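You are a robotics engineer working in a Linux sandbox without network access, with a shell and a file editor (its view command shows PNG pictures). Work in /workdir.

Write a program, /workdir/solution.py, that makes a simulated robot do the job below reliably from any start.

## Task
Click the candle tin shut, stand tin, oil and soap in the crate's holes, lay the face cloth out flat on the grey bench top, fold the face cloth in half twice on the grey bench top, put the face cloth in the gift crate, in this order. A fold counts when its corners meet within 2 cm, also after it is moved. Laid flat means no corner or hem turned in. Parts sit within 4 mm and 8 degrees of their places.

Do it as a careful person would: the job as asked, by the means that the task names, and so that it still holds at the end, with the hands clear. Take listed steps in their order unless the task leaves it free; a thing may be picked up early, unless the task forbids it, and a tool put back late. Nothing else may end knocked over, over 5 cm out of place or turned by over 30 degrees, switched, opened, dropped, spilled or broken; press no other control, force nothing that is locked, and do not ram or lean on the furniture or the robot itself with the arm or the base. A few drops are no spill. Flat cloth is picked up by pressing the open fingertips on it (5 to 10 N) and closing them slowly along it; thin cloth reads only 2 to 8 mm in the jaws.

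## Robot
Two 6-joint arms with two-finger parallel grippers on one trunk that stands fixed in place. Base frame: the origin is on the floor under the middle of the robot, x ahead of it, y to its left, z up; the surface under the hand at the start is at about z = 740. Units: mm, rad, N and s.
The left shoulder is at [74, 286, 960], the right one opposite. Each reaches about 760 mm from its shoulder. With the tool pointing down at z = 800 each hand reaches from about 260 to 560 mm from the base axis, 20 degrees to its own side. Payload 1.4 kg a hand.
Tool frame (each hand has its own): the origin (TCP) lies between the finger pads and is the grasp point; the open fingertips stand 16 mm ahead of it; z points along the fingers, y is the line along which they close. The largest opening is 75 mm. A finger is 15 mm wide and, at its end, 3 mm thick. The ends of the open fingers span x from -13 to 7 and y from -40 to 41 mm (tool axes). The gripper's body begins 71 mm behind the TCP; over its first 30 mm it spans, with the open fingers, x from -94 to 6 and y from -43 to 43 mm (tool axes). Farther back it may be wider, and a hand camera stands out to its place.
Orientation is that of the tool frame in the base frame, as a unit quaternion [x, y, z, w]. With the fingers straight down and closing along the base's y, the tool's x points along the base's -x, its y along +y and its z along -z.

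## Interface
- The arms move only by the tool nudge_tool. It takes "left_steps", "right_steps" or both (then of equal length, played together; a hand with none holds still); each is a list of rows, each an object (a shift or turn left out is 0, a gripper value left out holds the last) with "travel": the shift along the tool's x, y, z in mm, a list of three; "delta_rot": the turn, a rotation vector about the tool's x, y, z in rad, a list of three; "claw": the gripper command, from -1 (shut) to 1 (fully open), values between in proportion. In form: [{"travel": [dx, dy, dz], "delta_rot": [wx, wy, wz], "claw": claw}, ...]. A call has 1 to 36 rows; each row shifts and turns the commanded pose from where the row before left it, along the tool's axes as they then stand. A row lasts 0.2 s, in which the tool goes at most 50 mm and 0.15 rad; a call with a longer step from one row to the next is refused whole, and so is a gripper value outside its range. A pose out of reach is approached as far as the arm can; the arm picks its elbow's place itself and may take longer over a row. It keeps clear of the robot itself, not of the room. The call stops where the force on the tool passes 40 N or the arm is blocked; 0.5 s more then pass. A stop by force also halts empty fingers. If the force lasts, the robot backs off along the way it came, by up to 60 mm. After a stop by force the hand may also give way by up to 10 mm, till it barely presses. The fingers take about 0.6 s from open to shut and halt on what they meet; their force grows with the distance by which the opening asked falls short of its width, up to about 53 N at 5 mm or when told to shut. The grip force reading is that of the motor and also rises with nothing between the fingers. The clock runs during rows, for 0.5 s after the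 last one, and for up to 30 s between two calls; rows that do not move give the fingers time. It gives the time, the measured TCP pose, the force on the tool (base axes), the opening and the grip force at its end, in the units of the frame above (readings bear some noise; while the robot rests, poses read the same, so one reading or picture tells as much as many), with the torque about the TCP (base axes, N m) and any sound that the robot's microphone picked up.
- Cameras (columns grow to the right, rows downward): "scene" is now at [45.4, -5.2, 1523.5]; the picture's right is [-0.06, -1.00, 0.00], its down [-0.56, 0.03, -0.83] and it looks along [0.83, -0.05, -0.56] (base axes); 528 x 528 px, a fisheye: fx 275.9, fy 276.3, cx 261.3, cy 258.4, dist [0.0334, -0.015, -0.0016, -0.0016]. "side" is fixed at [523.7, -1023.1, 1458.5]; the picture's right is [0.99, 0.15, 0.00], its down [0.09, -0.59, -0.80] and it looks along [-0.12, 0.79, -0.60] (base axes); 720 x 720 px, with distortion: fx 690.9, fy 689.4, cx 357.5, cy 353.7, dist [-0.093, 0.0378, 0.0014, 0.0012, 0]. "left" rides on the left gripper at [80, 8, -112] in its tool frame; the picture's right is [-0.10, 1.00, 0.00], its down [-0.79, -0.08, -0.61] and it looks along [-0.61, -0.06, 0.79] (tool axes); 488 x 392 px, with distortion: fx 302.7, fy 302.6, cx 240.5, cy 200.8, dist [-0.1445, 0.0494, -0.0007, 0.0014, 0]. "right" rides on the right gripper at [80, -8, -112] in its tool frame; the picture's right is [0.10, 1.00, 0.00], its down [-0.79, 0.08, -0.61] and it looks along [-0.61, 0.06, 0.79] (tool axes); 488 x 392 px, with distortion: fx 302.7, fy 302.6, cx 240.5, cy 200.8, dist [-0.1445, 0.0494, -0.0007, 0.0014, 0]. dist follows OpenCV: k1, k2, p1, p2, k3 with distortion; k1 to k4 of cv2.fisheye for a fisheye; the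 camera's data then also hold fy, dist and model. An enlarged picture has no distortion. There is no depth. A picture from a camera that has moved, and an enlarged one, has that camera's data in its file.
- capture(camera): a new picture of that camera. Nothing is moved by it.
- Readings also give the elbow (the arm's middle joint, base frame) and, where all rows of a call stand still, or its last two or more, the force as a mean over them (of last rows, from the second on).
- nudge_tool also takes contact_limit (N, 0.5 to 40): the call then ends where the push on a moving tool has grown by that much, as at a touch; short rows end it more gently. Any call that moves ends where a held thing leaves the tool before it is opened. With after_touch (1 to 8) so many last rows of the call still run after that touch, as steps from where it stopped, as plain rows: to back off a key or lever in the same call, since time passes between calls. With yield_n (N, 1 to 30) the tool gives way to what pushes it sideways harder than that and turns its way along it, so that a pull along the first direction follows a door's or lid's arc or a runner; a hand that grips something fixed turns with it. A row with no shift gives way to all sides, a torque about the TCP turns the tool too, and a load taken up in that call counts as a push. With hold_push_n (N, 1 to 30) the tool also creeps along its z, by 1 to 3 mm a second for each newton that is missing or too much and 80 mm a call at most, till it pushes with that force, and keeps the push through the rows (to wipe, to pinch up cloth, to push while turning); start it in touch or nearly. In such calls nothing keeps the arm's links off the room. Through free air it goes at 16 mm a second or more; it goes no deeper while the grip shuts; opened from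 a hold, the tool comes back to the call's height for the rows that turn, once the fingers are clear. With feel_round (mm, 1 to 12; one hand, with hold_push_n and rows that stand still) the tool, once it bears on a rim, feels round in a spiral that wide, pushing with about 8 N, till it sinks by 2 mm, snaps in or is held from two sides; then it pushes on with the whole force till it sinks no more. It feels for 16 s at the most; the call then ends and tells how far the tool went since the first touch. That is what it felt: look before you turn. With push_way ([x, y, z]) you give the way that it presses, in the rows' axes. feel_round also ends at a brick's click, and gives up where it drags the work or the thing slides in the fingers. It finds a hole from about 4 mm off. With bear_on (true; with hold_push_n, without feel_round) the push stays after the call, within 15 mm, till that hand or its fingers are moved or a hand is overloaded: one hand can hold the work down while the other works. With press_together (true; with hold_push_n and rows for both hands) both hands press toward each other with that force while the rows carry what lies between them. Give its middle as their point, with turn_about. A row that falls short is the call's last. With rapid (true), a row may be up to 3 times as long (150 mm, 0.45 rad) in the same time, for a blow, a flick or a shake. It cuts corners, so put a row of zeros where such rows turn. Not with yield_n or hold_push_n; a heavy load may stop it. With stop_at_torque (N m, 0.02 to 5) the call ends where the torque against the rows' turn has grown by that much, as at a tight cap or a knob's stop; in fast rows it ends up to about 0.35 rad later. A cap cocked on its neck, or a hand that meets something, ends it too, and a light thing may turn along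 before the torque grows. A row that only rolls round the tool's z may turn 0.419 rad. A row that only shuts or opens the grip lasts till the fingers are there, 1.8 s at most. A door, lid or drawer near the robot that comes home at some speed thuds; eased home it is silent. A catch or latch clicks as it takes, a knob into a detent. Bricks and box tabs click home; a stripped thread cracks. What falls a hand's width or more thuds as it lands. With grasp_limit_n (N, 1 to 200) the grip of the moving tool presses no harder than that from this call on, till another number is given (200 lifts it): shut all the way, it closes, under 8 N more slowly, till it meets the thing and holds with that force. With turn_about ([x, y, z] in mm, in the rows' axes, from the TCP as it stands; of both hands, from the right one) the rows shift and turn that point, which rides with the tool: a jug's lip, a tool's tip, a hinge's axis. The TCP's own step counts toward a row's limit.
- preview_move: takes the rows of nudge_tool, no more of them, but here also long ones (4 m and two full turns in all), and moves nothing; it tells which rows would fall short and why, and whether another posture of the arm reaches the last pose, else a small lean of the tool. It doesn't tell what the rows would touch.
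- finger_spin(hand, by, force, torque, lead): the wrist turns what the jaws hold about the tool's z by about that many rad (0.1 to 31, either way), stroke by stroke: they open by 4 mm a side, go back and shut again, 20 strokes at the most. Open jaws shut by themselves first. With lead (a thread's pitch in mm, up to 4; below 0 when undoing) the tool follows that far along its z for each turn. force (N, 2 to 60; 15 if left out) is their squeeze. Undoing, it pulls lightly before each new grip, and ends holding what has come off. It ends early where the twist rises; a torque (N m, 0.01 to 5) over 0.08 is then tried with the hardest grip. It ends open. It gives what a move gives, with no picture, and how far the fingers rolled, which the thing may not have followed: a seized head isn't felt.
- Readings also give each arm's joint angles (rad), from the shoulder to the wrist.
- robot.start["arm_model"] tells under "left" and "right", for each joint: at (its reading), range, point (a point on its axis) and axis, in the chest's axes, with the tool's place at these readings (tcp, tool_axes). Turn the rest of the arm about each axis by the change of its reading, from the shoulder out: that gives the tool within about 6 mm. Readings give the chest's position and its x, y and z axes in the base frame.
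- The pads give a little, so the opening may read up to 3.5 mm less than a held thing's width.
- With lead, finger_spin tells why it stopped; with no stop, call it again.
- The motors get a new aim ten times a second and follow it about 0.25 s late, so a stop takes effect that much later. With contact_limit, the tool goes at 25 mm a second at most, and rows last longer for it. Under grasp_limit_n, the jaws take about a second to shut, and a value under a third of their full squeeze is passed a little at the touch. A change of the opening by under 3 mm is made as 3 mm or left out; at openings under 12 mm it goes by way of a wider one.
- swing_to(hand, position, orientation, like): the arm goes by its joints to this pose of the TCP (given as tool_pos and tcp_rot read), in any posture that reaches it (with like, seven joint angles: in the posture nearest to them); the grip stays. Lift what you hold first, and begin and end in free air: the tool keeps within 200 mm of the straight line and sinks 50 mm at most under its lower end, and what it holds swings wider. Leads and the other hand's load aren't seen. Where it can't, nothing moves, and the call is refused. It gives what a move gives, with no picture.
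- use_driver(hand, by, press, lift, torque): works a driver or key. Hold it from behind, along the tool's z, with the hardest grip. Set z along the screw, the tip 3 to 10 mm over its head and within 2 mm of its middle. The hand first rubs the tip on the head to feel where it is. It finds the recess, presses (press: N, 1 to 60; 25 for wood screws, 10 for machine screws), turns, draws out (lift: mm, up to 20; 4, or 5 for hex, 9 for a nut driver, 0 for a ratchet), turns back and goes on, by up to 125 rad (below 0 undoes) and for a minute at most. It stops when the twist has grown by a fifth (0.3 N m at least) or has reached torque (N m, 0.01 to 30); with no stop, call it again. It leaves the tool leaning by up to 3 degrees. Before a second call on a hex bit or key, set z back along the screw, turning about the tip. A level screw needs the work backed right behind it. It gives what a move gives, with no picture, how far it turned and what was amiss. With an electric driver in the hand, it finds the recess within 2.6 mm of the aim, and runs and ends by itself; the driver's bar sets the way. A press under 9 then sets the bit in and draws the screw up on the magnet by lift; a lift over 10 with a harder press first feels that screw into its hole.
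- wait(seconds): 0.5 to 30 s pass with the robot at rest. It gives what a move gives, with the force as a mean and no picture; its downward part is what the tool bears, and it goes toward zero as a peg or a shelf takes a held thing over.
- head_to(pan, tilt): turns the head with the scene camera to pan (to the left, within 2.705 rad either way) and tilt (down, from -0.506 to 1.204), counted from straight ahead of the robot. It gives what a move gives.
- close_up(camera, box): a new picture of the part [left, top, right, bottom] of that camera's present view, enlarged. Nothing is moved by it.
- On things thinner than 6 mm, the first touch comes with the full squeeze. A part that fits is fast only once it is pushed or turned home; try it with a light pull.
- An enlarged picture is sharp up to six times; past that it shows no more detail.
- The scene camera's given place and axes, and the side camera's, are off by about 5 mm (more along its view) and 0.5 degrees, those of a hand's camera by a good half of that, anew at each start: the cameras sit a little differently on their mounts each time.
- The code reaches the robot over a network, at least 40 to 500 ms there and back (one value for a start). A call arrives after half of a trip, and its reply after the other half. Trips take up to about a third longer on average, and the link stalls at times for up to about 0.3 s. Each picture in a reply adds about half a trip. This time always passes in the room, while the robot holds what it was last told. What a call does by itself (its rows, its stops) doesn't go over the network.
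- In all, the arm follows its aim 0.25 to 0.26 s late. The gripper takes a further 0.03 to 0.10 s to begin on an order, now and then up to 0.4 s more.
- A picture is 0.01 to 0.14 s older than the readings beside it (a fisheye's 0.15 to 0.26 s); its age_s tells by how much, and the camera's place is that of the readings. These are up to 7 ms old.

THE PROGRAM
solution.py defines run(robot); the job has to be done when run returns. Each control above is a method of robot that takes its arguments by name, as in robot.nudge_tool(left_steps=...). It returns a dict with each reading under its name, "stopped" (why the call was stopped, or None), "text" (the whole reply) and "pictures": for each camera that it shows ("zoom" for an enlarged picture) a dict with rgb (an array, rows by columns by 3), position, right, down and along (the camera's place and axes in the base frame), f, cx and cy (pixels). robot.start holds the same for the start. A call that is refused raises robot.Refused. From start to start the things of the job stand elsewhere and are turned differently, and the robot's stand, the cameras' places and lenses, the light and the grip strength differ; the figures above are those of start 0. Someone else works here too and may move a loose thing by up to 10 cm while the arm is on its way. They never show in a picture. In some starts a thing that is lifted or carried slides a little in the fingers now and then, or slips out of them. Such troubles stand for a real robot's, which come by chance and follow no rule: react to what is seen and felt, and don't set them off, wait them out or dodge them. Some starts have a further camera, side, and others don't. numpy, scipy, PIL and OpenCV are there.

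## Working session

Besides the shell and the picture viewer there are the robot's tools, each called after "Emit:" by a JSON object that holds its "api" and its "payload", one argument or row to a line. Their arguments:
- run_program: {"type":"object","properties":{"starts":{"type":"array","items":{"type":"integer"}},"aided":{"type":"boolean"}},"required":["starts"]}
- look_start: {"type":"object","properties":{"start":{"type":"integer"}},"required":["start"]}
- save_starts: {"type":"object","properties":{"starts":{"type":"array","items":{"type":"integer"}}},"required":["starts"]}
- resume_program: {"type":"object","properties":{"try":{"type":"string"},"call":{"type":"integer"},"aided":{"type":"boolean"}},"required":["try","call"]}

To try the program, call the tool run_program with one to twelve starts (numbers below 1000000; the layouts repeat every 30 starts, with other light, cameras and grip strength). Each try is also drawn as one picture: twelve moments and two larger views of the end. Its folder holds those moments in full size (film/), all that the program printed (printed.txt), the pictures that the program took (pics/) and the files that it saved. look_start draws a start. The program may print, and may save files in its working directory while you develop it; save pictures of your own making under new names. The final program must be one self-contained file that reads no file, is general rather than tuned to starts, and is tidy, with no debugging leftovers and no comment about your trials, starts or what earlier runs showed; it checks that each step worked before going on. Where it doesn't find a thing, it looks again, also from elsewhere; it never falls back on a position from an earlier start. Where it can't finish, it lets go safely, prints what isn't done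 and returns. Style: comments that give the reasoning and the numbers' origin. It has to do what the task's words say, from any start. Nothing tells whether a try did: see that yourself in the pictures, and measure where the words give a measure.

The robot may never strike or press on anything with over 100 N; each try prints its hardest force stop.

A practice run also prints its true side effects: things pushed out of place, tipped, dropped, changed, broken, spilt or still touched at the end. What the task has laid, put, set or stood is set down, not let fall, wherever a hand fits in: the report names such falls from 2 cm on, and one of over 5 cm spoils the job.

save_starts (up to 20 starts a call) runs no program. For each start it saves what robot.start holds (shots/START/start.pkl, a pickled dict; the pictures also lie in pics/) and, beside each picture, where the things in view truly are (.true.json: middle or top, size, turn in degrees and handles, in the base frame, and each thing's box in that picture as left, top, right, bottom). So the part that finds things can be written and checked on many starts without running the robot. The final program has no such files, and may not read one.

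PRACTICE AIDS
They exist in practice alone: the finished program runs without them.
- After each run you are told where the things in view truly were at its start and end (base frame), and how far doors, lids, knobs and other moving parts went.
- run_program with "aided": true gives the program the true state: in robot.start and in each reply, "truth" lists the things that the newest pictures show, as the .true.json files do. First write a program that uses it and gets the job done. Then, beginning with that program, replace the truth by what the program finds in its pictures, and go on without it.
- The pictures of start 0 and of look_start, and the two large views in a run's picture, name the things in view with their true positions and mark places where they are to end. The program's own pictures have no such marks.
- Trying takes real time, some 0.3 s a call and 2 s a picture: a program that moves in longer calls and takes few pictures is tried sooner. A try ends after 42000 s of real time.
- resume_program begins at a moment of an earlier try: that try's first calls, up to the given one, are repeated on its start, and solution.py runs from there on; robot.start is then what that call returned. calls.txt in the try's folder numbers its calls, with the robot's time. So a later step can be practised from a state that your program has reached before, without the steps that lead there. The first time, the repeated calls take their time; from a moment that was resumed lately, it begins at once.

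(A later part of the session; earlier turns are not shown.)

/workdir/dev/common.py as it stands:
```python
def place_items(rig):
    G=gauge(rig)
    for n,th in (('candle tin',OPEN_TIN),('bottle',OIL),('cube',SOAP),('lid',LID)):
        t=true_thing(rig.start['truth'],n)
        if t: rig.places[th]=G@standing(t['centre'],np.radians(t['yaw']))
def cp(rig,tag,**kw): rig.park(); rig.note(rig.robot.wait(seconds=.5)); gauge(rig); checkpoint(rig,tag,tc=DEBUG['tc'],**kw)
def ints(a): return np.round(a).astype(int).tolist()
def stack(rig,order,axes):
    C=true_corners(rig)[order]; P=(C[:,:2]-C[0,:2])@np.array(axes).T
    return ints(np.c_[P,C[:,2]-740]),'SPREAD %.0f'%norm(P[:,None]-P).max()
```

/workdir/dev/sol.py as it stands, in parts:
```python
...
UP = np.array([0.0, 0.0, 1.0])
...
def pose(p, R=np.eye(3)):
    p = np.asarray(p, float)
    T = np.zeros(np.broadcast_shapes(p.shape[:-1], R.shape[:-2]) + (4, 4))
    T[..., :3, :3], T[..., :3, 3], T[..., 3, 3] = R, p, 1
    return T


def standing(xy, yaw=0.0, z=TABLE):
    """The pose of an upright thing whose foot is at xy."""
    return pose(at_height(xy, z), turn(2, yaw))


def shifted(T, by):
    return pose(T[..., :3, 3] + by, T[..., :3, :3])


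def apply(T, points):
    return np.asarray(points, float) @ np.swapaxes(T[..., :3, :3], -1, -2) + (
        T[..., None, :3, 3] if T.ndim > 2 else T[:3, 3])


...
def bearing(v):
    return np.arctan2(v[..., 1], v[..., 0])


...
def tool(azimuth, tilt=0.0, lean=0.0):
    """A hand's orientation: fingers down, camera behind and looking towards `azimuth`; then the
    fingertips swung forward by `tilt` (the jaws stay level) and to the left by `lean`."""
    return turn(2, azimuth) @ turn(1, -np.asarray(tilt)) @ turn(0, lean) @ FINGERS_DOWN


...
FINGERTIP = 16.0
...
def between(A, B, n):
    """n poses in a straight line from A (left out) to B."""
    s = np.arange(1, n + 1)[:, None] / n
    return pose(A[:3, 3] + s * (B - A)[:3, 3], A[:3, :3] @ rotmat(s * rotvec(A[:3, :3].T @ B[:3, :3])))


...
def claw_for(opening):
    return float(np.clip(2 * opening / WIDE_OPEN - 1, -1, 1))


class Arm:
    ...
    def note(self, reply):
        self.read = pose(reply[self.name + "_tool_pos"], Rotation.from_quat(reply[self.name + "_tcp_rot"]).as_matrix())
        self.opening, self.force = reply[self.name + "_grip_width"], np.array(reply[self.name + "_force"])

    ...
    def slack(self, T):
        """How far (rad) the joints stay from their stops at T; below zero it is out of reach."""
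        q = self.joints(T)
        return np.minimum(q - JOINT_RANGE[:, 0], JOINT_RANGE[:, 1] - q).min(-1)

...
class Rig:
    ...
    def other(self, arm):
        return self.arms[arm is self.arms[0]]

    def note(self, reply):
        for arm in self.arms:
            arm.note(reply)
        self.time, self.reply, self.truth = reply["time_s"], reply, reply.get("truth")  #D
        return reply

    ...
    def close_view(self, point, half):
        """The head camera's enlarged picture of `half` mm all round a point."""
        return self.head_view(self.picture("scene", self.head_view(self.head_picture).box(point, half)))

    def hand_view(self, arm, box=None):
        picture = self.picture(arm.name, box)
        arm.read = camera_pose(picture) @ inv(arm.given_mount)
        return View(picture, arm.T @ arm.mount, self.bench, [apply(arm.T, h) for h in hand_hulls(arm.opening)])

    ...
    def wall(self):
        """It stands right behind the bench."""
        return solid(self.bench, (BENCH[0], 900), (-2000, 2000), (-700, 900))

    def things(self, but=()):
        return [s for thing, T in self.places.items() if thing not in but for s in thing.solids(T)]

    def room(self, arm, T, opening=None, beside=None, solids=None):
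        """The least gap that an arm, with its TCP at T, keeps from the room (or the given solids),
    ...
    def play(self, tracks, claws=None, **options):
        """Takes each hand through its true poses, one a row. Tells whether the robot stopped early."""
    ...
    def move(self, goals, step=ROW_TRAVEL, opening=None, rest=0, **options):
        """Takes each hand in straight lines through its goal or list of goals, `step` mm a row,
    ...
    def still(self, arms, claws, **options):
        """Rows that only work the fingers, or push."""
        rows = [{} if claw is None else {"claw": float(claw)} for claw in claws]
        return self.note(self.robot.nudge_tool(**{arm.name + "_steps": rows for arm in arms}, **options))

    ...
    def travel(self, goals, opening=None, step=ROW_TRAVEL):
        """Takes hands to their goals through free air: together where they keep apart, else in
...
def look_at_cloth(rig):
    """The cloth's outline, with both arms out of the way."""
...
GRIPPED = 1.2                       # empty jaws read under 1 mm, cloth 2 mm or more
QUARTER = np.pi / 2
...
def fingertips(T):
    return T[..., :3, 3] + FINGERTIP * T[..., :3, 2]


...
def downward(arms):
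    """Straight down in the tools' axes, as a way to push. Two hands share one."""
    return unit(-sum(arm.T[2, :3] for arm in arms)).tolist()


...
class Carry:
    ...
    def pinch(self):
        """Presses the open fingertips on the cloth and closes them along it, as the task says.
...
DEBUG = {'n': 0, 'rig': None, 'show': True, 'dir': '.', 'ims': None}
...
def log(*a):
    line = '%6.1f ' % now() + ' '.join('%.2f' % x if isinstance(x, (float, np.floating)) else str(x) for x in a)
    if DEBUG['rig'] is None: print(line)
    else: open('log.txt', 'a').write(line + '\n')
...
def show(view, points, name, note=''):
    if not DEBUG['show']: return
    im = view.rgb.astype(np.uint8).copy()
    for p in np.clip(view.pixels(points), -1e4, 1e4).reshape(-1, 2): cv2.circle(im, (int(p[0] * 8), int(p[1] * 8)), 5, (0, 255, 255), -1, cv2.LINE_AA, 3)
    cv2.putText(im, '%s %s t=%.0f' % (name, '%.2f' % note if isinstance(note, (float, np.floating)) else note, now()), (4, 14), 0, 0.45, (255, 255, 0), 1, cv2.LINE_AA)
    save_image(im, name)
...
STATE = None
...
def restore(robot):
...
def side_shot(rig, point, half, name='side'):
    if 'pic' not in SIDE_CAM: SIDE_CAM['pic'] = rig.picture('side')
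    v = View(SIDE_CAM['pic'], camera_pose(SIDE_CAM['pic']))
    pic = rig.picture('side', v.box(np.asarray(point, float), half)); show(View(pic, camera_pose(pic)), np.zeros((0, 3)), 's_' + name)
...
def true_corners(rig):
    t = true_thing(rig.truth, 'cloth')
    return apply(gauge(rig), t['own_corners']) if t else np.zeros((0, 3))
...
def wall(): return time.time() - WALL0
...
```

```bash
cd /workdir && cat src/10_geometry.py src/15_things.py
```

```text
from collections import namedtuple
from functools import cached_property, lru_cache
from itertools import permutations, product

import cv2
import numpy as np
from numpy.linalg import inv
from scipy.ndimage import gaussian_filter1d
from scipy.optimize import least_squares
from scipy.spatial.transform import Rotation

# Units are mm, rad and N. Poses are 4 x 4 matrices in the base frame.
TABLE = 740.0                       # the bench top's height, from the task
UP = np.array([0.0, 0.0, 1.0])


class Trouble(Exception):
    """A step that did not work; the caller may look again and retry."""


# ---------------------------------------------------------------- geometry

def turn(axis, angle):
    """Rotation matrices about x (0), y (1) or z (2), for any array of angles."""
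    angle = np.asarray(angle, float)
    i, j = (axis + 1) % 3, (axis + 2) % 3
    R = np.zeros(angle.shape + (3, 3))
    R[..., axis, axis] = 1
    R[..., i, i] = R[..., j, j] = np.cos(angle)
    R[..., j, i] = np.sin(angle)
    R[..., i, j] = -np.sin(angle)
    return R


def pose(p, R=np.eye(3)):
    p = np.asarray(p, float)
    T = np.zeros(np.broadcast_shapes(p.shape[:-1], R.shape[:-2]) + (4, 4))
    T[..., :3, :3], T[..., :3, 3], T[..., 3, 3] = R, p, 1
    return T


def standing(xy, yaw=0.0, z=TABLE):
    """The pose of an upright thing whose foot is at xy."""
    return pose(at_height(xy, z), turn(2, yaw))


def shifted(T, by):
    return pose(T[..., :3, 3] + by, T[..., :3, :3])


def apply(T, points):
    return np.asarray(points, float) @ np.swapaxes(T[..., :3, :3], -1, -2) + (
        T[..., None, :3, 3] if T.ndim > 2 else T[:3, 3])


def rotvec(R):
    return Rotation.from_matrix(R).as_rotvec()


def rotmat(v):
    angle = norm(v)[..., None, None]
    K = np.cross(np.eye(3), unit(v)[..., None, :])
    return np.eye(3) + np.sin(angle) * K + (1 - np.cos(angle)) * K @ K


def wrap(angle, period=2 * np.pi):
    return (angle + period / 2) % period - period / 2


def unit(v):
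    return v / (np.linalg.norm(v, axis=-1, keepdims=True) + 1e-12)


def norm(v):
    return np.linalg.norm(v, axis=-1)


def bearing(v):
    return np.arctan2(v[..., 1], v[..., 0])


def heading(angle):
    return np.stack([np.cos(angle), np.sin(angle)], -1)


def cross2(a, b):
    return a[..., 0] * b[..., 1] - a[..., 1] * b[..., 0]


def at_height(xy, z):
    xy = np.asarray(xy, float)[..., :2]
    return np.concatenate([xy, np.broadcast_to(z, xy.shape[:-1])[..., None]], -1)


def yaw_of(T):
    return bearing(T[..., :2, 0])


def lean_of(T):
    """The angle between a thing's own z and the vertical."""
    return np.arccos(np.clip(T[2, 2], -1, 1))


FINGERS_DOWN = np.diag([-1.0, 1.0, -1.0])


def tool(azimuth, tilt=0.0, lean=0.0):
    """A hand's orientation: fingers down, camera behind and looking towards `azimuth`; then the
    fingertips swung forward by `tilt` (the jaws stay level) and to the left by `lean`."""
    return turn(2, azimuth) @ turn(1, -np.asarray(tilt)) @ turn(0, lean) @ FINGERS_DOWN


def tool_angles(R):
    M = R @ FINGERS_DOWN
    return np.array([np.arctan2(M[1, 0], M[0, 0]), np.arcsin(M[2, 0]), np.arctan2(M[2, 1], M[2, 2])])


# -------------------------------------------------------------- kinematics
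# Link sizes and joint ranges are those of robot.start["arm_model"], taken at the posture with the
# upper arm upright and the fingers down. `side` is +1 for the left arm and -1 for the right.
UPPER_ARM = 264.0
FOREARM = np.array([245.0, 0.0, 60.0])
WRIST_DROP = 74.0                           # from the wrist's pitch axis to its centre
WRIST_TO_TCP = np.array([-44.0, 0.0, -166.3])
# The elbow is straight at 0.24 rad; stopping at 0.42 keeps away from that singularity.
JOINT_RANGE = np.array([[-2.583, 3.019], [-1.536, 2.059], [0.42, 3.054],
                        [-1.536, 1.536], [0.035, 3.107], [-2.059, 2.059]])


def arm_base(side):
    return np.array([60.0, 300.0 * side, 960.0])


def forward(side, q):
    """The poses of shoulder, elbow, forearm's end and TCP at the joint angles q."""
    q = np.moveaxis(np.asarray(q, float), -1, 0)
    base = pose(arm_base(side), turn(2, -side * q[0]))
    shoulder = base @ pose([20, 0, 0], turn(1, q[1]))
    elbow = shoulder @ pose([0, 0, UPPER_ARM], turn(1, q[2] - np.pi / 2))
    wrist = elbow @ pose(FOREARM, turn(1, q[3] - np.pi / 2))
    flange = wrist @ pose([0, 0, -WRIST_DROP], turn(0, side * (q[4] - np.pi / 2)) @ turn(2, side * q[5]))
    return shoulder, elbow, wrist, flange @ pose(WRIST_TO_TCP, FINGERS_DOWN)


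def inverse(side, T):
    """Joint angles for TCP poses, elbow up. Out of reach, the elbow's angle leaves its range."""
    R = T[..., :3, :3] @ FINGERS_DOWN
    centre = T[..., :3, 3] - R @ WRIST_TO_TCP - arm_base(side)
    swing = bearing(centre)
    M = turn(2, -swing) @ R
    pitch = np.arctan2(M[..., 0, 2], M[..., 2, 2])
    out = norm(centre[..., :2]) - 20 + WRIST_DROP * np.sin(pitch)
    up = centre[..., 2] + WRIST_DROP * np.cos(pitch)
    a, b, wanted = UPPER_ARM, norm(FOREARM), np.hypot(out, up)
    d = np.clip(wanted, 20, a + b - 1e-6)
    q1 = np.pi / 2 - np.arctan2(up, out) - np.arccos((a * a + d * d - b * b) / (2 * a * d))
    q2 = np.pi + np.arctan2(FOREARM[2], FOREARM[0]) - np.arccos((a * a + b * b - d * d) / (2 * a * b))
    q2 = q2 - np.maximum(wanted - d, 0) / 1000
    return np.stack([-side * swing, q1, q2, pitch - q1 - q2 + np.pi,
                     np.pi / 2 + side * np.arcsin(np.clip(-M[..., 1, 2], -1, 1)),
                     side * np.arctan2(M[..., 1, 0], M[..., 1, 1])], -1)


# ------------------------------------------------------------------ shapes
# The gripper in its tool frame: the task's figures, with the finger's taper read off a side view.
# A finger's front edge is at x = 6; by height z, where its back edge lies and how thick it is.
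FINGER_Z = np.array([-66.0, -56.0, -44.0, -32.0, -10.0, 16.0])
FINGER_BACK = np.array([-94.0, -94.0, -62.0, -48.0, -28.0, -6.0])
FINGER_THICK = np.array([25.0, 25.0, 21.0, 16.0, 7.0, 3.0])
FINGERTIP = 16.0
WIDE_OPEN = 75.0


@lru_cache
def hand_spheres(side, opening):
    """Spheres (x, y, z, radius) that cover the hand, in the tool frame."""
    rows = []
    for z in (14.5, 7, -2, -12, -22, -33, -45, -56):
        back, thick = np.interp(z, FINGER_Z, FINGER_BACK), np.interp(z, FINGER_Z, FINGER_THICK)
        r = thick / 2
        for x in np.linspace(6 - r, back + r, max(2, int((6 - back) / max(thick, 7)) + 1)):
            rows += [(x, s * (opening / 2 + r), z, r) for s in (-1, 1)]
    rows += [(x, y, -77, 14) for x in (-6, -31, -56, -82) for y in (-31, -10, 10, 31)]
    rows += [(-44, 0, z, 31) for z in (-105, -135, -165)] + [(-80, 0, -98, 18)]
    rows += [(x, 6 * side, -119, 8) for x in (0, 20, 40, 60)] + [(84, 8 * side, -118, 19)]
    return np.array(rows)


def hand_hulls(opening):
    """The corners of convex pieces that cover the hand, in the tool frame."""
    hulls = [[(x, y, z) for x in (6, -94) for y in (-45, 45) for z in (-68, -101)]]
    for side in (-1, 1):
        slices = [[(x, side * (opening / 2 + y), z) for x in (6, back) for y in (0, thick)]
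                  for z, back, thick in zip(FINGER_Z, FINGER_BACK, FINGER_THICK)]
        hulls += [a + b for a, b in zip(slices, slices[1:])]
    return np.array(hulls, float)


def moved_spheres(T, spheres):
    centres = apply(T, spheres[:, :3])
    return np.concatenate([centres, np.broadcast_to(spheres[:, 3:], centres.shape[:-1] + (1,))], -1)


def link_spheres(side, T):
    """Spheres that cover the upper arm (the first four), the forearm and the wrist's motors."""
    shoulder, elbow, wrist, _ = forward(side, inverse(side, T))
    upper = np.array([(0, 0, z, 40) for z in (60, 130, 200, 264)], float)
    fore = np.array([(x, 0, 55, 42) for x in (30, 85, 140, 195, 245)], float)
    motors = np.array([(20, 0, -30, 42), (60, 0, -74, 38), (80, 0, -74, 36)], float)
    return np.concatenate([moved_spheres(shoulder, upper), moved_spheres(elbow, fore),
                           moved_spheres(wrist, motors)], -2)


def solid(T, x=(0, 0), y=(0, 0), z=(0, 0), radius=0.0):
    """An upright box with rounded sides, given by its extents in the frame T; with extents of
    zero in x and y it is a cylinder."""
    centre = apply(T, [np.mean(x), np.mean(y), 0])
    return np.array([centre[0], centre[1], yaw_of(T), (x[1] - x[0]) / 2, (y[1] - y[0]) / 2, radius,
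                     centre[2] + z[0], centre[2] + z[1]])


def distance(points, solids):
    """From each point to the nearest of the solids; below zero inside one."""
    nearest = np.full(points.shape[:-1], 1e4)
    for x, y, yaw, half_x, half_y, radius, low, high in solids:
        dx, dy, c, s = points[..., 0] - x, points[..., 1] - y, np.cos(yaw), np.sin(yaw)
        a, b = abs(c * dx + s * dy) - half_x, abs(c * dy - s * dx) - half_y
        a = np.hypot(np.maximum(a, 0), np.maximum(b, 0)) + np.minimum(np.maximum(a, b), 0) - radius
        b = np.maximum(low - points[..., 2], points[..., 2] - high)
        nearest = np.minimum(nearest, np.hypot(np.maximum(a, 0), np.maximum(b, 0))
                             + np.minimum(np.maximum(a, b), 0))
    return nearest


def gap(spheres, solids):
    return (distance(spheres[..., :3], solids) - spheres[..., 3]).min(-1)


def gap_between(a, b):
    """The least gap between two sets of spheres."""
    p, q = a[..., :3], b[..., :3]
    d2 = (p ** 2).sum(-1)[..., :, None] + (q ** 2).sum(-1)[..., None, :] - 2 * p @ np.swapaxes(q, -1, -2)
    return (np.sqrt(abs(d2)) - a[..., :, None, 3] - b[..., None, :, 3]).min((-1, -2))


# The robot's own shoulder plate and mast, measured in its head camera's picture.
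OWN_BODY = [solid(np.eye(4), (-65, 162), (-402, 402), (850, 895)),
            solid(pose([-30, 0, 0]), z=(895, 1500), radius=30)]


# ------------------------------------------------------------------ things

def ring(radius, z, at=(0, 0), n=48):
    return at_height(at + radius * heading(np.arange(n) * 2 * np.pi / n), z)


def rectangle(half_x, half_y, z, at=(0, 0)):
    return at_height(at + np.array([(-1, -1), (1, -1), (1, 1), (-1, 1)]) * (half_x, half_y), z)


def rounded_cube(size, r):
    grid = np.stack(np.meshgrid(*[(0, 0.4, 1)] * 3), -1).reshape(-1, 3)[1:]
    corner = size / 2 - r + r * unit(grid)
    return np.vstack([corner * (a, b, c) for a in (-1, 1) for b in (-1, 1) for c in (-1, 1)]) + UP * size / 2


def along_loop(corners, spacing):
    """Evenly spaced points on a closed polygon, and its direction at each."""
    sides = np.roll(corners, -1, 0) - corners
    ends = np.cumsum(norm(sides))
    n = max(int(ends[-1] / spacing), 8)
    at = (np.arange(n) + 0.5) * ends[-1] / n
    i = np.searchsorted(ends, at)
    return corners[i] + sides[i] - unit(sides[i]) * (ends[i] - at)[:, None], unit(sides[i])


class Thing:
    """A rigid thing; its frame is at the middle of its foot. `hulls` are its convex pieces, which
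    make its outline in a picture, and `lines` the closed edges that may show within that outline."""

    def __init__(self, name, colour, hulls, lines=(), square=False):
        self.name, self.colour, self.hulls, self.lines, self.square = name, colour, hulls, lines, square
        corners = np.vstack(hulls)
        self.radius, self.height = corners[:, 0].max(), corners[:, 2].max()
        self.middle = UP * self.height / 2

    def bodies(self, T):
        return [apply(T, hull) for hull in self.hulls]

    def solids(self, T):
        r = self.radius
        if self.square:
            return [solid(T, (-r, r), (-r, r), (0, self.height))]
        if lean_of(T) > 0.6:
            return [solid(standing(T[:2, 3], bearing(T[:2, 2]), T[2, 3]), (0, self.height), (-r, r), (-r, r))]
        return [solid(T, z=(0, self.height), radius=r)]

    def spheres(self):
        reach = self.radius * (1.3 if self.square else 1.0) - 3
        centres = np.vstack([ring(reach, z, n=12) for z in (3, self.height / 2, self.height - 3)])
        return np.c_[centres, np.full(len(centres), 3.0)]


class Crate(Thing):
    """The crate's x points from the cloth's bay to the block with the holes."""
    X, Y, RIM, WALL, FLOOR = 142.0, 102.0, 40.0, 6.0, 5.0
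    BLOCK_X, BLOCK_TOP = 60.0, 22.0

    def __init__(self):
        x, y, w, top = self.X, self.Y, self.WALL, self.BLOCK_TOP
        block = rectangle((x - w - self.BLOCK_X) / 2, y - w, top, ((x - w + self.BLOCK_X) / 2, 0))
        lines = [rectangle(x, y, self.RIM), rectangle(x - w, y - w, self.RIM), block,
                 ring(27.75, top, HOLES["tin"]), ring(14.75, top, HOLES["oil"]),
                 rectangle(17.8, 17.8, top, HOLES["soap"])]
        super().__init__("crate", "wood", [np.vstack([rectangle(x, y, 0), lines[0]])], lines)

    def solids(self, T):
        x, y, w, high = self.X, self.Y, self.WALL, (0, self.RIM)
        return [solid(T, (-x, x), (-y, y), (0, self.FLOOR)),
                solid(T, (self.BLOCK_X, x), (-y, y), (0, self.BLOCK_TOP)),
                solid(T, (-x, w - x), (-y, y), high), solid(T, (x - w, x), (-y, y), high),
                solid(T, (-x, x), (-y, w - y), high), solid(T, (-x, x), (y - w, y), high)]


# All sizes, and the holes' places in the crate's frame, were measured in enlarged pictures.
# The holes leave 0.75 mm all round each thing.
HOLES = {"tin": np.array([98.0, 60.0]), "oil": np.array([98.0, -7.0]), "soap": np.array([98.0, -66.0])}
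CRATE = Crate()
BAY = np.array([(CRATE.BLOCK_X - CRATE.X + CRATE.WALL) / 2, 0.0, CRATE.FLOOR])
LID_SEAT = 40.0                     # the height of the lid's rim on the shut tin
TIN_BODY = np.vstack([ring(26.1, 0), ring(26.85, 0.8), ring(26.85, 40.3)])
LID_SKIN = np.vstack([ring(27.7, 0), ring(27.7, 12.1), ring(26.8, 13.0)])
LID = Thing("lid", "copper", [LID_SKIN])
OPEN_TIN = Thing("open tin", "copper", [TIN_BODY, np.vstack([ring(25, 40), ring(25, 50)])], [ring(25, 50)])
TIN = Thing("tin", "copper", [TIN_BODY, LID_SKIN + UP * LID_SEAT])
OIL = Thing("oil", "blue", [np.vstack([ring(12.9, 0), ring(13.9, 1), ring(13.9, 51.5), ring(11.4, 56.5)]),
                            np.vstack([ring(9.8, 62), ring(9.8, 75.2), ring(9, 76)])])
SOAP = Thing("soap", "green", [rounded_cube(34, 2.1)], square=True)
BENCH = np.array([265.0, 540.0])    # half its depth and length; its frame's x points to the wall
BENCH_TOP = Thing("bench", "grey", [rectangle(*BENCH, 0)])
```

```bash
cd /workdir && cat src/30_robot.py src/55_cloth_sight.py; grep CHECKP runs/024_*/log.txt runs/023*/log.txt | grep quarter
```

```text
# --------------------------------------------------------------- the robot
ROW_TRAVEL, ROW_TURN, CALL_ROWS = 44.0, 0.135, 36       # a little under a row's limits
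CLEARANCE = 22.0                                        # kept from everything on the way


def slight(x):
    """The pose made of a small shift x[:3] and turn x[3:]."""
    return pose(x[..., :3], rotmat(x[..., 3:]))


def slightness(T):
    return np.concatenate([T[..., :3, 3], rotvec(T[..., :3, :3])], -1)


def between(A, B, n):
    """n poses in a straight line from A (left out) to B."""
    s = np.arange(1, n + 1)[:, None] / n
    return pose(A[:3, 3] + s * (B - A)[:3, 3], A[:3, :3] @ rotmat(s * rotvec(A[:3, :3].T @ B[:3, :3])))


def rows_needed(A, B, step):
    return np.maximum(norm((B - A)[..., :3, 3]) / step,
                      norm(rotvec(np.swapaxes(A[..., :3, :3], -1, -2) @ B[..., :3, :3])) / ROW_TURN)


def claw_for(opening):
    return float(np.clip(2 * opening / WIDE_OPEN - 1, -1, 1))


class Arm:
    """What an arm's motors read and where it truly is. The two differ by `errors`: an offset of
    each joint (6), a shift of the arm's foot (3) and a shift and turn of its camera (6)."""

    def __init__(self, name, side, start):
        self.name, self.side, self.errors = name, side, np.zeros(15)
        self.note(start)
        self.given_mount = inv(self.read) @ camera_pose(start["pictures"][name])
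        self.held, self.grip = None, None       # a thing in the fingers, and its pose in the tool frame

    def note(self, reply):
        self.read = pose(reply[self.name + "_tool_pos"], Rotation.from_quat(reply[self.name + "_tcp_rot"]).as_matrix())
        self.opening, self.force = reply[self.name + "_grip_width"], np.array(reply[self.name + "_force"])

    def true(self, read, errors):
        return shifted(forward(self.side, inverse(self.side, read) + errors[:6])[-1], errors[6:9])

    def joints(self, T):
        """The readings at which the TCP is truly at T."""
        return inverse(self.side, shifted(T, -self.errors[6:9])) - self.errors[:6]

    def at_joints(self, q):
        return shifted(forward(self.side, q + self.errors[:6])[-1], self.errors[6:9])

    @property
    def T(self):
        return self.true(self.read, self.errors)

    @property
    def mount(self):
        return self.given_mount @ slight(self.errors[9:])

    @property
    def rest(self):
        """Beside the robot, where the arm hides nothing from the head camera."""
        way = 1.4 * self.side
        return pose(arm_base(self.side) + at_height(200 * heading(way), 40), tool(way, 0.1))

    def slack(self, T):
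        """How far (rad) the joints stay from their stops at T; below zero it is out of reach."""
        q = self.joints(T)
        return np.minimum(q - JOINT_RANGE[:, 0], JOINT_RANGE[:, 1] - q).min(-1)

    def hand(self, opening=None):
        """Spheres that cover the hand and what it holds, in the tool frame."""
        spheres = hand_spheres(self.side, self.opening if opening is None else opening)
        return np.vstack([spheres, moved_spheres(self.grip, self.held.spheres())]) if self.held else spheres

    def links(self, T):
        return link_spheres(self.side, shifted(T, -self.errors[6:9])) + np.r_[self.errors[6:9], 0]

    def body(self, T, opening=None):
        return np.concatenate([self.links(T), moved_spheres(T, self.hand(opening))], -2)


class Rig:
    """The robot, and what it knows of the room: the bench, and the places of the things on it."""

    def __init__(self, robot):
        self.robot = robot
        self.arms = [Arm("left", 1, robot.start), Arm("right", -1, robot.start)]
        self.head_error, self.head_picture = np.zeros(6), None
        self.bench, self.places, self.cloth = None, {}, []
        self.time, self.truth, self.start = 0.0, robot.start.get("truth"), robot.start  #D
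        DEBUG["rig"] = self  #D

    def other(self, arm):
        return self.arms[arm is self.arms[0]]

    def note(self, reply):
        for arm in self.arms:
            arm.note(reply)
        self.time, self.reply, self.truth = reply["time_s"], reply, reply.get("truth")  #D
        return reply

    # Pictures

    def picture(self, camera, box=None):
        if box is None:
            reply = self.robot.capture(camera=camera)
        else:
            reply = self.robot.close_up(camera=camera, box=[float(b) for b in box])
        self.truth = reply.get("truth")  #D
        return reply["pictures"][camera if box is None else "zoom"]

    def head_view(self, picture):
        return View(picture, camera_pose(picture) @ slight(self.head_error), self.bench)

    def overview(self):
        self.head_picture = self.picture("scene")
        return self.head_view(self.head_picture)

    def close_view(self, point, half):
        """The head camera's enlarged picture of `half` mm all round a point."""
        return self.head_view(self.picture("scene", self.head_view(self.head_picture).box(point, half)))

    def hand_view(self, arm, box=None):
        picture = self.picture(arm.name, box)
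        arm.read = camera_pose(picture) @ inv(arm.given_mount)
        return View(picture, arm.T @ arm.mount, self.bench, [apply(arm.T, h) for h in hand_hulls(arm.opening)])

    # Room

    def furniture(self):
        x, y = BENCH
        return [solid(self.bench, (-x, x), (-y, y), (-60, 0)), self.wall()]

    def wall(self):
        """It stands right behind the bench."""
        return solid(self.bench, (BENCH[0], 900), (-2000, 2000), (-700, 900))

    def things(self, but=()):
        return [s for thing, T in self.places.items() if thing not in but for s in thing.solids(T)]

    def room(self, arm, T, opening=None, beside=None, solids=None):
        """The least gap that an arm, with its TCP at T, keeps from the room (or the given solids),
        the robot's body and the other arm (whose TCP is at `beside`)."""
        body, other = arm.body(T, opening), self.other(arm)
        solids = self.furniture() + self.things() + self.cloth if solids is None else solids
        gaps = [gap(body, solids), gap(body[..., 4:, :], OWN_BODY), gap_between(body[..., :3, :], body[..., 12:, :]),
                apart(arm, T, other, other.T if beside is None else beside, opening)]
        return np.min(gaps, 0)

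    # Motion

    def play(self, tracks, claws=None, **options):
        """Takes each hand through its true poses, one a row. Tells whether the robot stopped early."""
        steps = {}
        for arm, track in tracks.items():
            aims = np.concatenate([arm.read[None], forward(arm.side, arm.joints(np.asarray(track)))[-1]])
            moves = inv(aims[:-1]) @ aims[1:]
            steps[arm.name + "_steps"] = rows = [
                {"travel": m[:3, 3].tolist(), "delta_rot": rotvec(m[:3, :3]).tolist()} for m in moves]
            for row, claw in zip(rows, [] if claws is None else claws):
                if claw is not None:
                    row["claw"] = float(claw)
        for first in range(0, len(rows), CALL_ROWS):
            reply = self.note(self.robot.nudge_tool(
                **{key: value[first:first + CALL_ROWS] for key, value in steps.items()}, **options))
            short = [key for key in reply if "out of reach" in key]
            if reply["stopped"] or short:
                log("   stop:", (reply["stopped"] or "")[:90], short, apart(self.arms[0], self.arms[0].T, self.arms[1], self.arms[1].T))  #D
                return True
        return False

    def move(self, goals, step=ROW_TRAVEL, opening=None, rest=0, **options):
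        """Takes each hand in straight lines through its goal or list of goals, `step` mm a row,
        and lets it rest for so many rows. Tells whether the robot stopped early."""
        ways = {arm: np.concatenate([arm.T[None], np.reshape(goal, (-1, 4, 4))]) for arm, goal in goals.items()}
        counts = np.ceil(np.max([rows_needed(w[:-1], w[1:], step) for w in ways.values()], 0) + 1e-6).astype(int)
        tracks = {arm: np.concatenate([between(A, B, n) for A, B, n in zip(w, w[1:], counts)] + [w[-1:]] * rest)
                  for arm, w in ways.items()}
        return self.play(tracks, [None if opening is None else claw_for(opening)], **options)

    def still(self, arms, claws, **options):
        """Rows that only work the fingers, or push."""
        rows = [{} if claw is None else {"claw": float(claw)} for claw in claws]
        return self.note(self.robot.nudge_tool(**{arm.name + "_steps": rows for arm in arms}, **options))

    def route(self, arm, start, goal, opening, beside):
        """Joint angles that lead to a goal, clear of everything; the shortest of straight, raised
        and random ways, or None. Near its ends a way may be as tight as they are."""
        ends = np.array([start, goal])
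        low, high = JOINT_RANGE.T
        q0, q1 = arm.joints(ends)
        rng = np.random.default_rng(0)

        def raised(T, up):
            return np.clip(arm.joints(shifted(T, UP * up)), low + 0.05, high - 0.05)

        ways = [[q0, raised(start, a), raised(goal, b), q1] for a in (0, 40, 90, 150) for b in (0, 40, 90, 150)]
        for _ in range(80):
            a, b = raised(start, rng.uniform(0, 90)), raised(goal, rng.uniform(0, 90))
            via = a + (b - a) * rng.uniform(0.2, 0.8) + rng.normal(0, 0.3, 6) - (0, 0.3, 0, 0, 0, 0)
            ways.append([q0, a, np.clip(via, low + 0.05, high - 0.05), b, q1])
        tight = np.minimum(self.room(arm, ends, opening, beside), CLEARANCE) - 2
        fallback, shortfall = None, CLEARANCE / 2
        for way in sorted(ways, key=lambda w: norm(np.diff(w, axis=0) * (3, 3, 2, 1, 1, 1)).sum()):
            fine = np.vstack([np.linspace(a, b, int(abs(b - a).max() / 0.02) + 2) for a, b in zip(way, way[1:])])
            T = arm.at_joints(fine[::2])
            wanted = (tight[:, None] + 0.3 * norm(T[:, :3, 3] - ends[:, None, :3, 3])).min(0)
            room = self.room(arm, T, opening, beside)
            short = (np.minimum(wanted, CLEARANCE) - room).max()
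            if short <= 0:
                return fine
            if short < shortfall and room.min() >= min(tight.min(), CLEARANCE / 2):
                fallback, shortfall = fine, short
        return fallback

    def timed(self, arm, q, rows=0, step=ROW_TRAVEL):
        """One pose a row along joint angles, over at least so many rows."""
        T = arm.at_joints(q)
        gone = np.r_[0, np.cumsum(rows_needed(T[:-1], T[1:], step) + 1e-9)]
        at = np.linspace(0, gone[-1], max(rows, int(gone[-1]) + 1) + 1)[1:]
        return arm.at_joints(np.stack([np.interp(at, gone, column) for column in q.T], -1))

    def together(self, goals, opening, step):
        """Tracks on which both hands go to their goals at once, or None."""
        ways = {arm: self.route(arm, arm.T, T, opening, self.other(arm).rest) for arm, T in goals.items()}
        if any(q is None for q in ways.values()):
            return None
        rows = max(len(self.timed(arm, q, 0, step)) for arm, q in ways.items())
        (a, A), (b, B) = tracks = [(arm, self.timed(arm, q, rows, step)) for arm, q in ways.items()]
        gaps = apart(a, np.r_[a.T[None], A], b, np.r_[b.T[None], B], opening)
        return [dict(tracks)] if gaps.min() > min(CLEARANCE, gaps[0] - 3, gaps[-1] - 3) else None

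    def in_turn(self, legs, opening, step):
        """Tracks for a list of (arm, goal), one after the other, or None."""
        at, batches = {arm: arm.T for arm in self.arms}, []
        for arm, goal in legs:
            other = self.other(arm)
            if apart(arm, goal, other, at[other], opening) < 3:
                return None
            q = self.route(arm, at[arm], goal, opening, at[other])
            if q is None:
                return None
            at[arm] = goal
            batches.append({arm: self.timed(arm, q, 0, step)})
        return batches

    def travel(self, goals, opening=None, step=ROW_TRAVEL):
        """Takes hands to their goals through free air: together where they keep apart, else in
        turn, and with a hand that is in the way sent to its rest first."""
        goals = {arm: T for arm, T in goals.items() if rows_needed(arm.T, T, step) > 0.3 or opening is not None}
        if not goals:
            return
        width = max([arm.opening for arm in goals] + [opening or 0])
        orders = [list(legs) for legs in permutations(goals.items())]
        orders += [[(self.other(legs[0][0]), self.other(legs[0][0]).rest)] + legs for legs in orders]
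        batches = self.together(goals, width, step) if len(goals) == 2 else None
        for legs in orders:
            batches = batches or self.in_turn(legs, width, step)
        if not batches:
            raise Trouble("no clear way for the arms")
        for tracks in batches:
            if self.play(tracks, [claw_for(opening)] if opening is not None and set(tracks) <= set(goals) else None):
                raise Trouble("an arm was stopped on its way")

    def park(self, *arms):
        self.travel({arm: arm.rest for arm in arms or self.arms})


def apart(a, A, b, B, opening=None):
    """The gap between two arms with their TCPs at A and B. Their links count as 25 mm thicker,
    since the robot itself halts arms that come near each other."""
    def body(arm, T, hand):
        return np.concatenate([arm.links(T) + (0, 0, 0, 12.5), moved_spheres(T, hand)], -2)

    shape = np.broadcast_shapes(A.shape, B.shape)
    A, B = (np.broadcast_to(T, shape).reshape(-1, 4, 4) for T in (A, B))
    rough = np.array([(-15, 0, -35, 95), (-50, 0, -100, 75), (65, 0, -118, 48)])
    gaps = gap_between(body(a, A, rough), body(b, B, rough))
    for i in np.nonzero(gaps < CLEARANCE)[0]:
        gaps[i] = gap_between(body(a, A[i], a.hand(opening)), body(b, B[i], b.hand(opening)))
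    return gaps.reshape(shape[:-2])


# -------------------------------------------------------- seeing the cloth
CLOTH = 296.0                       # the length of its side, measured lying flat
LAYER = 6.0                         # how much each layer adds to a stack's height

# A corner of the outline: its place, the directions of the two edges that leave it (the cloth lies
# anticlockwise of the first), their angle, how much it looks like a real one, and where it is on the rim.
Corner = namedtuple("Corner", "xy first second angle merit index")


def fitted_line(points):
    centre = points.mean(0)
    return centre, np.linalg.svd(points - centre, full_matrices=False)[2][0]


def crossing(a, b):
    return a[0] + a[1] * cross2(b[0] - a[0], b[1]) / (cross2(a[1], b[1]) + 1e-9)


def cloth_mask(view):
    """The cloth's pixels; they end where its colour has fallen to half."""
    pink = view.mask("pink") & view.over_bench(120)
    found, labels = blobs(cv2.morphologyEx(pink.astype(np.uint8), cv2.MORPH_OPEN, np.ones((3, 3))))
    if not found or found[0][0] < 60:
        raise Trouble("the cloth is not to be seen")
    pink, strength = labels == found[0][2], view.tones[1]
    nearby = cv2.dilate(np.minimum(strength, np.median(strength[pink])) * pink, np.ones((5, 5)))
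    found, labels = blobs(pink & (strength > 0.5 * nearby))
    return labels == found[0][2]


class Outline:
    """The cloth in plan. `rim` runs anticlockwise round it, a point every 2 mm."""

    def __init__(self, view, z=TABLE + LAYER / 2):
        self.view, self.mask = view, cloth_mask(view)
        contour = max(cv2.findContours(self.mask.astype(np.uint8), cv2.RETR_EXTERNAL, cv2.CHAIN_APPROX_NONE)[0],
                      key=len)[:, 0]
        self.whole = view.within(contour, 2).all()
        rim = view.on_level(gaussian_filter1d(contour.astype(float), 1, axis=0, mode="wrap"), z)[:, :2]
        twice = cross2(rim, np.roll(rim, -1, 0))
        self.area = abs(twice.sum()) / 2
        self.centre = twice @ (rim + np.roll(rim, -1, 0)) / (3 * twice.sum())
        self.rim = along_loop(rim if twice.sum() > 0 else rim[::-1], 2.0)[0]

    def along(self, first, last):
        return self.rim[np.arange(first, last + 1) % len(self.rim)]

    @cached_property
    def relief(self):
        """How fast the shade changes within the cloth (a share per mm); zero where it lies flat."""
        scale = self.view.scale(at_height(self.centre, TABLE))
        inner = (depth_in(self.mask) > 3 * scale).astype(np.float32)
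        shade = np.log(self.view.tones[2] + 0.05)
        shade = cv2.GaussianBlur(shade * inner, (0, 0), 2 * scale) / (cv2.GaussianBlur(inner, (0, 0), 2 * scale) + 1e-6)
        return np.hypot(*np.gradient(shade)) * scale * (depth_in(self.mask) > 5 * scale)

    def roughness(self, xy, radius):
        around = xy + np.concatenate([ring(r, 0, n=24)[:, :2] for r in np.arange(3, radius, 3)])
        return np.percentile(self.view.sample(self.relief, self.view.pixels(at_height(around, TABLE + LAYER))), 95)

    @cached_property
    def corners(self):
        """A real corner is pointed, has straight edges, and mostly lies flat; a fold's end is round."""
        ahead, behind = np.roll(self.rim, -11, 0) - self.rim, np.roll(self.rim, 11, 0) - self.rim
        bend = wrap(bearing(ahead) - bearing(-behind))
        peaks = (bend > 0.6) & (bend >= np.max([np.roll(bend, k) for k in range(-10, 11)], 0))
        found = []
        for i in np.nonzero(peaks)[0]:
            sides = [self.along(i + 4, i + 20), self.along(i - 20, i - 4)[::-1]]
            lines = [fitted_line(side) for side in sides]
            first, second = [way * np.sign(way @ (side[-1] - side[0])) for (_, way), side in zip(lines, sides)]
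            angle, apex = (bearing(second) - bearing(first)) % (2 * np.pi), crossing(*lines)
            near = self.along(i - 6, i + 6)
            point = near[np.argmin(near @ unit(first + second))]
            blunt = norm(apex - point) * np.sin(angle / 2)
            wavy = max(cross2(side - centre, way).std() for side, (centre, way) in zip(sides, lines))
            rough = self.roughness(point + 30 * unit(first + second), 28)
            merit = norm(point - self.centre) / 60 - blunt / 3 - wavy / 2 - min(rough / 0.03, 1) - 4 * max(angle - 1.7, 0)
            found.append(Corner(point + 1.5 * unit(apex - point), first, second, angle, merit, i))
            DEBUG.setdefault("feat", {})[i] = (blunt, wavy, rough)  #D
        return found

    @cached_property
    def quad(self):
        """Where on the rim its four outermost corners are, anticlockwise."""
        yaw = np.radians(cv2.minAreaRect(self.rim.astype(np.float32))[2])
        return np.argmax(heading(yaw + np.pi / 4 + np.arange(4) * np.pi / 2) @ self.rim.T, 1)

    def edge(self, first, last):
        """The rim between two of its points."""
        return self.along(first, first + (last - first) % len(self.rim))

    @cached_property
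    def edges(self):
        return [self.edge(a, b) for a, b in zip(self.quad, np.roll(self.quad, -1))]

    @cached_property
    def sides(self):
        return np.array([norm(edge[-1] - edge[0]) for edge in self.edges])

    def lies_flat(self, slack=14):
        """A corner or hem turned in, or a pleat, would shorten a side or cost area."""
        points = self.rim[self.quad]
        square = [any(norm(c.xy - p) < 8 and abs(c.angle - np.pi / 2) < 0.3 for c in self.corners) for p in points]
        return (self.whole and all(square) and self.area > 0.96 * CLOTH ** 2 and self.sides.min() > CLOTH - slack
                and abs(norm(points[0] - points[2]) - norm(points[1] - points[3])) < 2 * slack)


def look_at_cloth(rig):
    """The cloth's outline, with both arms out of the way."""
    rig.park()
    rig.note(rig.robot.wait(seconds=0.5))
    rough = Outline(rig.overview())
    low, high = rough.rim.min(0), rough.rim.max(0)
    outline = Outline(rig.close_view(at_height((low + high) / 2, TABLE), norm(rough.rim - (low + high) / 2).max() + 45))
    (x, y), size, yaw = cv2.minAreaRect(outline.rim.astype(np.float32))
    half = np.array(size) / 2
    rig.cloth = [solid(standing((x, y), np.radians(yaw)), (-half[0], half[0]), (-half[1], half[1]), (0, 45))]
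    show_cloth(rig, outline)  #D
    return outline
runs/024_start10/log.txt: 223.9 CHECKPOINT quarter0 call 108
runs/024_start14/log.txt: 290.7 CHECKPOINT quarter0 call 118
runs/024_start17/log.txt: 202.3 CHECKPOINT quarter0 call 107
runs/024_start22/log.txt: 232.1 CHECKPOINT quarter0 call 108
runs/024_start26/log.txt: 287.4 CHECKPOINT quarter0 call 119
runs/024_start37/log.txt: 179.7 CHECKPOINT quarter0 call 96
runs/024_start4/log.txt: 209.5 CHECKPOINT quarter0 call 96
runs/024_start40/log.txt: 269.6 CHECKPOINT quarter0 call 122
runs/024_start7/log.txt: 343.2 CHECKPOINT quarter0 call 131
runs/023_start40/log.txt: 184.7 CHECKPOINT quarter call 97
```

```bash
cd /workdir
cat > dev/bx.py <<'E'
def leaned(theta): return [tool(-QUARTER,0,theta),tool(QUARTER,0,-theta)]
def end_frame(rig,order,axes,inside):
    C=true_corners(rig)[order][:,:2]; end,side=axes; P=(C-C[0])@np.array(axes).T
    return standing(C[0]+P[:,0].max()*end+(P[:,1].mean()-inside)*side,bearing(-end))
def at_low(F,R,theta,w,x,z):
    u=np.array([np.cos(theta),0,np.sin(theta)]); tips=np.array([x,0,z])+(w/2+3)*u
    return F@pose(tips-FINGERTIP*R[:,2],R)
def rep(rig,tag,F,order,arm):
    log('  B',tag,arm.opening,ints(apply(inv(F),true_corners(rig)[order])),'tips',ints(apply(inv(F),fingertips(arm.T))),arm.force)
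def shots(rig,arm,F,tag,side=True):
    show(rig.hand_view(arm),np.zeros((0,3)),'hand_'+tag); p=fingertips(arm.T)
    show(rig.close_view(p,140),np.zeros((0,3)),'head_'+tag)
    if side and 'side' in DEBUG.get('cams',['side']):
        try: side_shot(rig,p,150,tag)
        except Exception: DEBUG['cams']=[]
def scoop(rig,order,axes,theta=1.05,w=50.,slide=40.,inside=65.,push=2.,pics=True):
    F=end_frame(rig,order,axes,inside); best=None
    for arm,R in product(rig.arms,leaned(theta)):
        T=np.array([at_low(F,R,theta,w,x,z) for x,z in ((-30,70),(-12,5),(slide,0),(90,200),(170,170))]); s=arm.slack(T).min(); room=rig.room(arm,T,w,rig.other(arm).rest,rig.things()+[rig.wall()]).min()
        log('option',arm.name,s,room)
        if room>5 and (best is None or s>best[0]): best=(s,arm,R,T)
    s,arm,R,T=best; A=lambda x,z,w_=w:at_low(F,R,theta,w_,x,z)
    rig.travel({arm:T[0]},w); rig.move({arm:T[1]},16); rep(rig,'down',F,order,arm)
    track=np.concatenate([[arm.T]*6,between(arm.T,shifted(arm.T,F[:3,0]*(slide+12)),12)])
    rig.play({arm:track},hold_push_n=push,push_way=downward([arm])); rep(rig,'slid',F,order,arm)
    if pics: shots(rig,arm,F,'slid')
    rig.still([arm],[claw_for(x) for x in np.r_[np.arange(w-6,8,-6),0]]); rep(rig,'shut',F,order,arm)
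    rig.move({arm:shifted(arm.T,UP*30)},12); rep(rig,'up',F,order,arm)
    if pics: shots(rig,arm,F,'up')
    if arm.opening>GRIPPED:
        rig.move({arm:[A(70,120,12),A(150,200,12)]},25); rep(rig,'hung',F,order,arm)
        if pics: shots(rig,arm,F,'hung')
        rig.move({arm:[A(x+slide,z,12) for x,z in ((135,140),(100,110),(60,70),(25,35),(0,12))]},22); rep(rig,'laid',F,order,arm)
    T0=arm.T; low=shifted(A(slide,2),0); 
    rig.play({arm:np.concatenate([between(T0,low,6),between(low,A(-25,4),6),between(A(-25,4),A(-40,70),3)])},[claw_for(x) for x in np.linspace(arm.opening+5,w,6)])
    rep(rig,'after',F,order,arm); o=look_at_cloth(rig); log('RESB',theta,*stack(rig,order,axes),'sides',ints(o.sides))
E
cat > dev/b1.py <<'E'
def run(robot):
    rig=restore(robot); E=STATE['extra']; rig.note(rig.robot.wait(seconds=.5)); o=look_at_cloth(rig)
    log(*stack(rig,E['order'],E['axes']))
    scoop(rig,E['order'],E['axes'])
E
python3 dev/build.py dev/common.py dev/fx.py dev/bx.py dev/b1.py runs/024_start37/state_quarter0.pkl; cat dev/build.py dev/mock.py; ls runs/024_start37/pics | head -5; ls shots/37/pics shots/4/pics shots/10/pics shots/22/pics
```

```text
/workdir/solution.py 1810 lines
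import sys,glob,re
final='--final' in sys.argv
src=''.join(open(f).read() for f in sorted(glob.glob('/workdir/src/*.py')))
if final:
    src=''.join(l for l in src.splitlines(True) if not l.rstrip().endswith('#D'))
else:
    src+='\n'+open('/workdir/dev/debug.py').read()
    for f in sys.argv[1:]:
        if f.endswith('.pkl'): src+='\nSTATE=pickle.loads(%r)\n'%open(f,'rb').read()
        elif not f.startswith('--'): src+='\n'+open(f).read()
if not final and '\ndef run(' in src:
    src+='''
_run = run
def run(robot):
    try: _run(Counted(robot))
    except Timeout: log("TIMEOUT")
    except Exception:
        log(traceback.format_exc()); print('CRASH', ' | '.join(l.strip() for l in traceback.format_exc().splitlines()[-7:] if '~~' not in l and '^^' not in l))
'''
out='/workdir/dev/sol.py' if '--lib' in sys.argv else '/workdir/solution.py'
open(out,'w').write(src.rstrip()+'\n'); compile(src,out,'exec'); print(out,len(src.splitlines()),'lines')
__name__='x'
exec(open('/workdir/dev/layouts.py').read())
def mock_rig(s,items=False):
    S=pickle.load(open(f'/workdir/shots/{s}/start.pkl','rb'))
    class R: start=S
    rig=Rig(R); DEBUG['rig']=None; l=layout(s); rig.bench=l['bench']
    rig.places={k:v for k,v in l.items() if isinstance(k,Thing) and (items or k is CRATE)}
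    if not items:
        for th in (TIN,OIL,SOAP): rig.places[th]=l[CRATE]@pose([*HOLES[th.name],5])
    for a in rig.arms: a.read=a.rest
    return rig,l
000_left.json
000_left.png
000_right.json
000_right.png
000_scene.json
shots/10/pics:
000_left.json
000_left.png
000_left.true.json
000_right.json
000_right.png
000_right.true.json
000_scene.json
000_scene.png
000_scene.true.json
000_side.json
000_side.png
000_side.true.json

shots/22/pics:
000_left.json
000_left.png
000_left.true.json
000_right.json
000_right.png
000_right.true.json
000_scene.json
000_scene.png
000_scene.true.json
000_side.json
000_side.png
000_side.true.json

shots/37/pics:
000_left.json
000_left.png
000_left.true.json
000_right.json
000_right.png
000_right.true.json
000_scene.json
000_scene.png
000_scene.true.json
000_side.json
000_side.png
000_side.true.json

shots/4/pics:
000_left.json
000_left.png
000_left.true.json
000_right.json
000_right.png
000_right.true.json
000_scene.json
000_scene.png
000_scene.true.json
000_side.json
000_side.png
000_side.true.json
```

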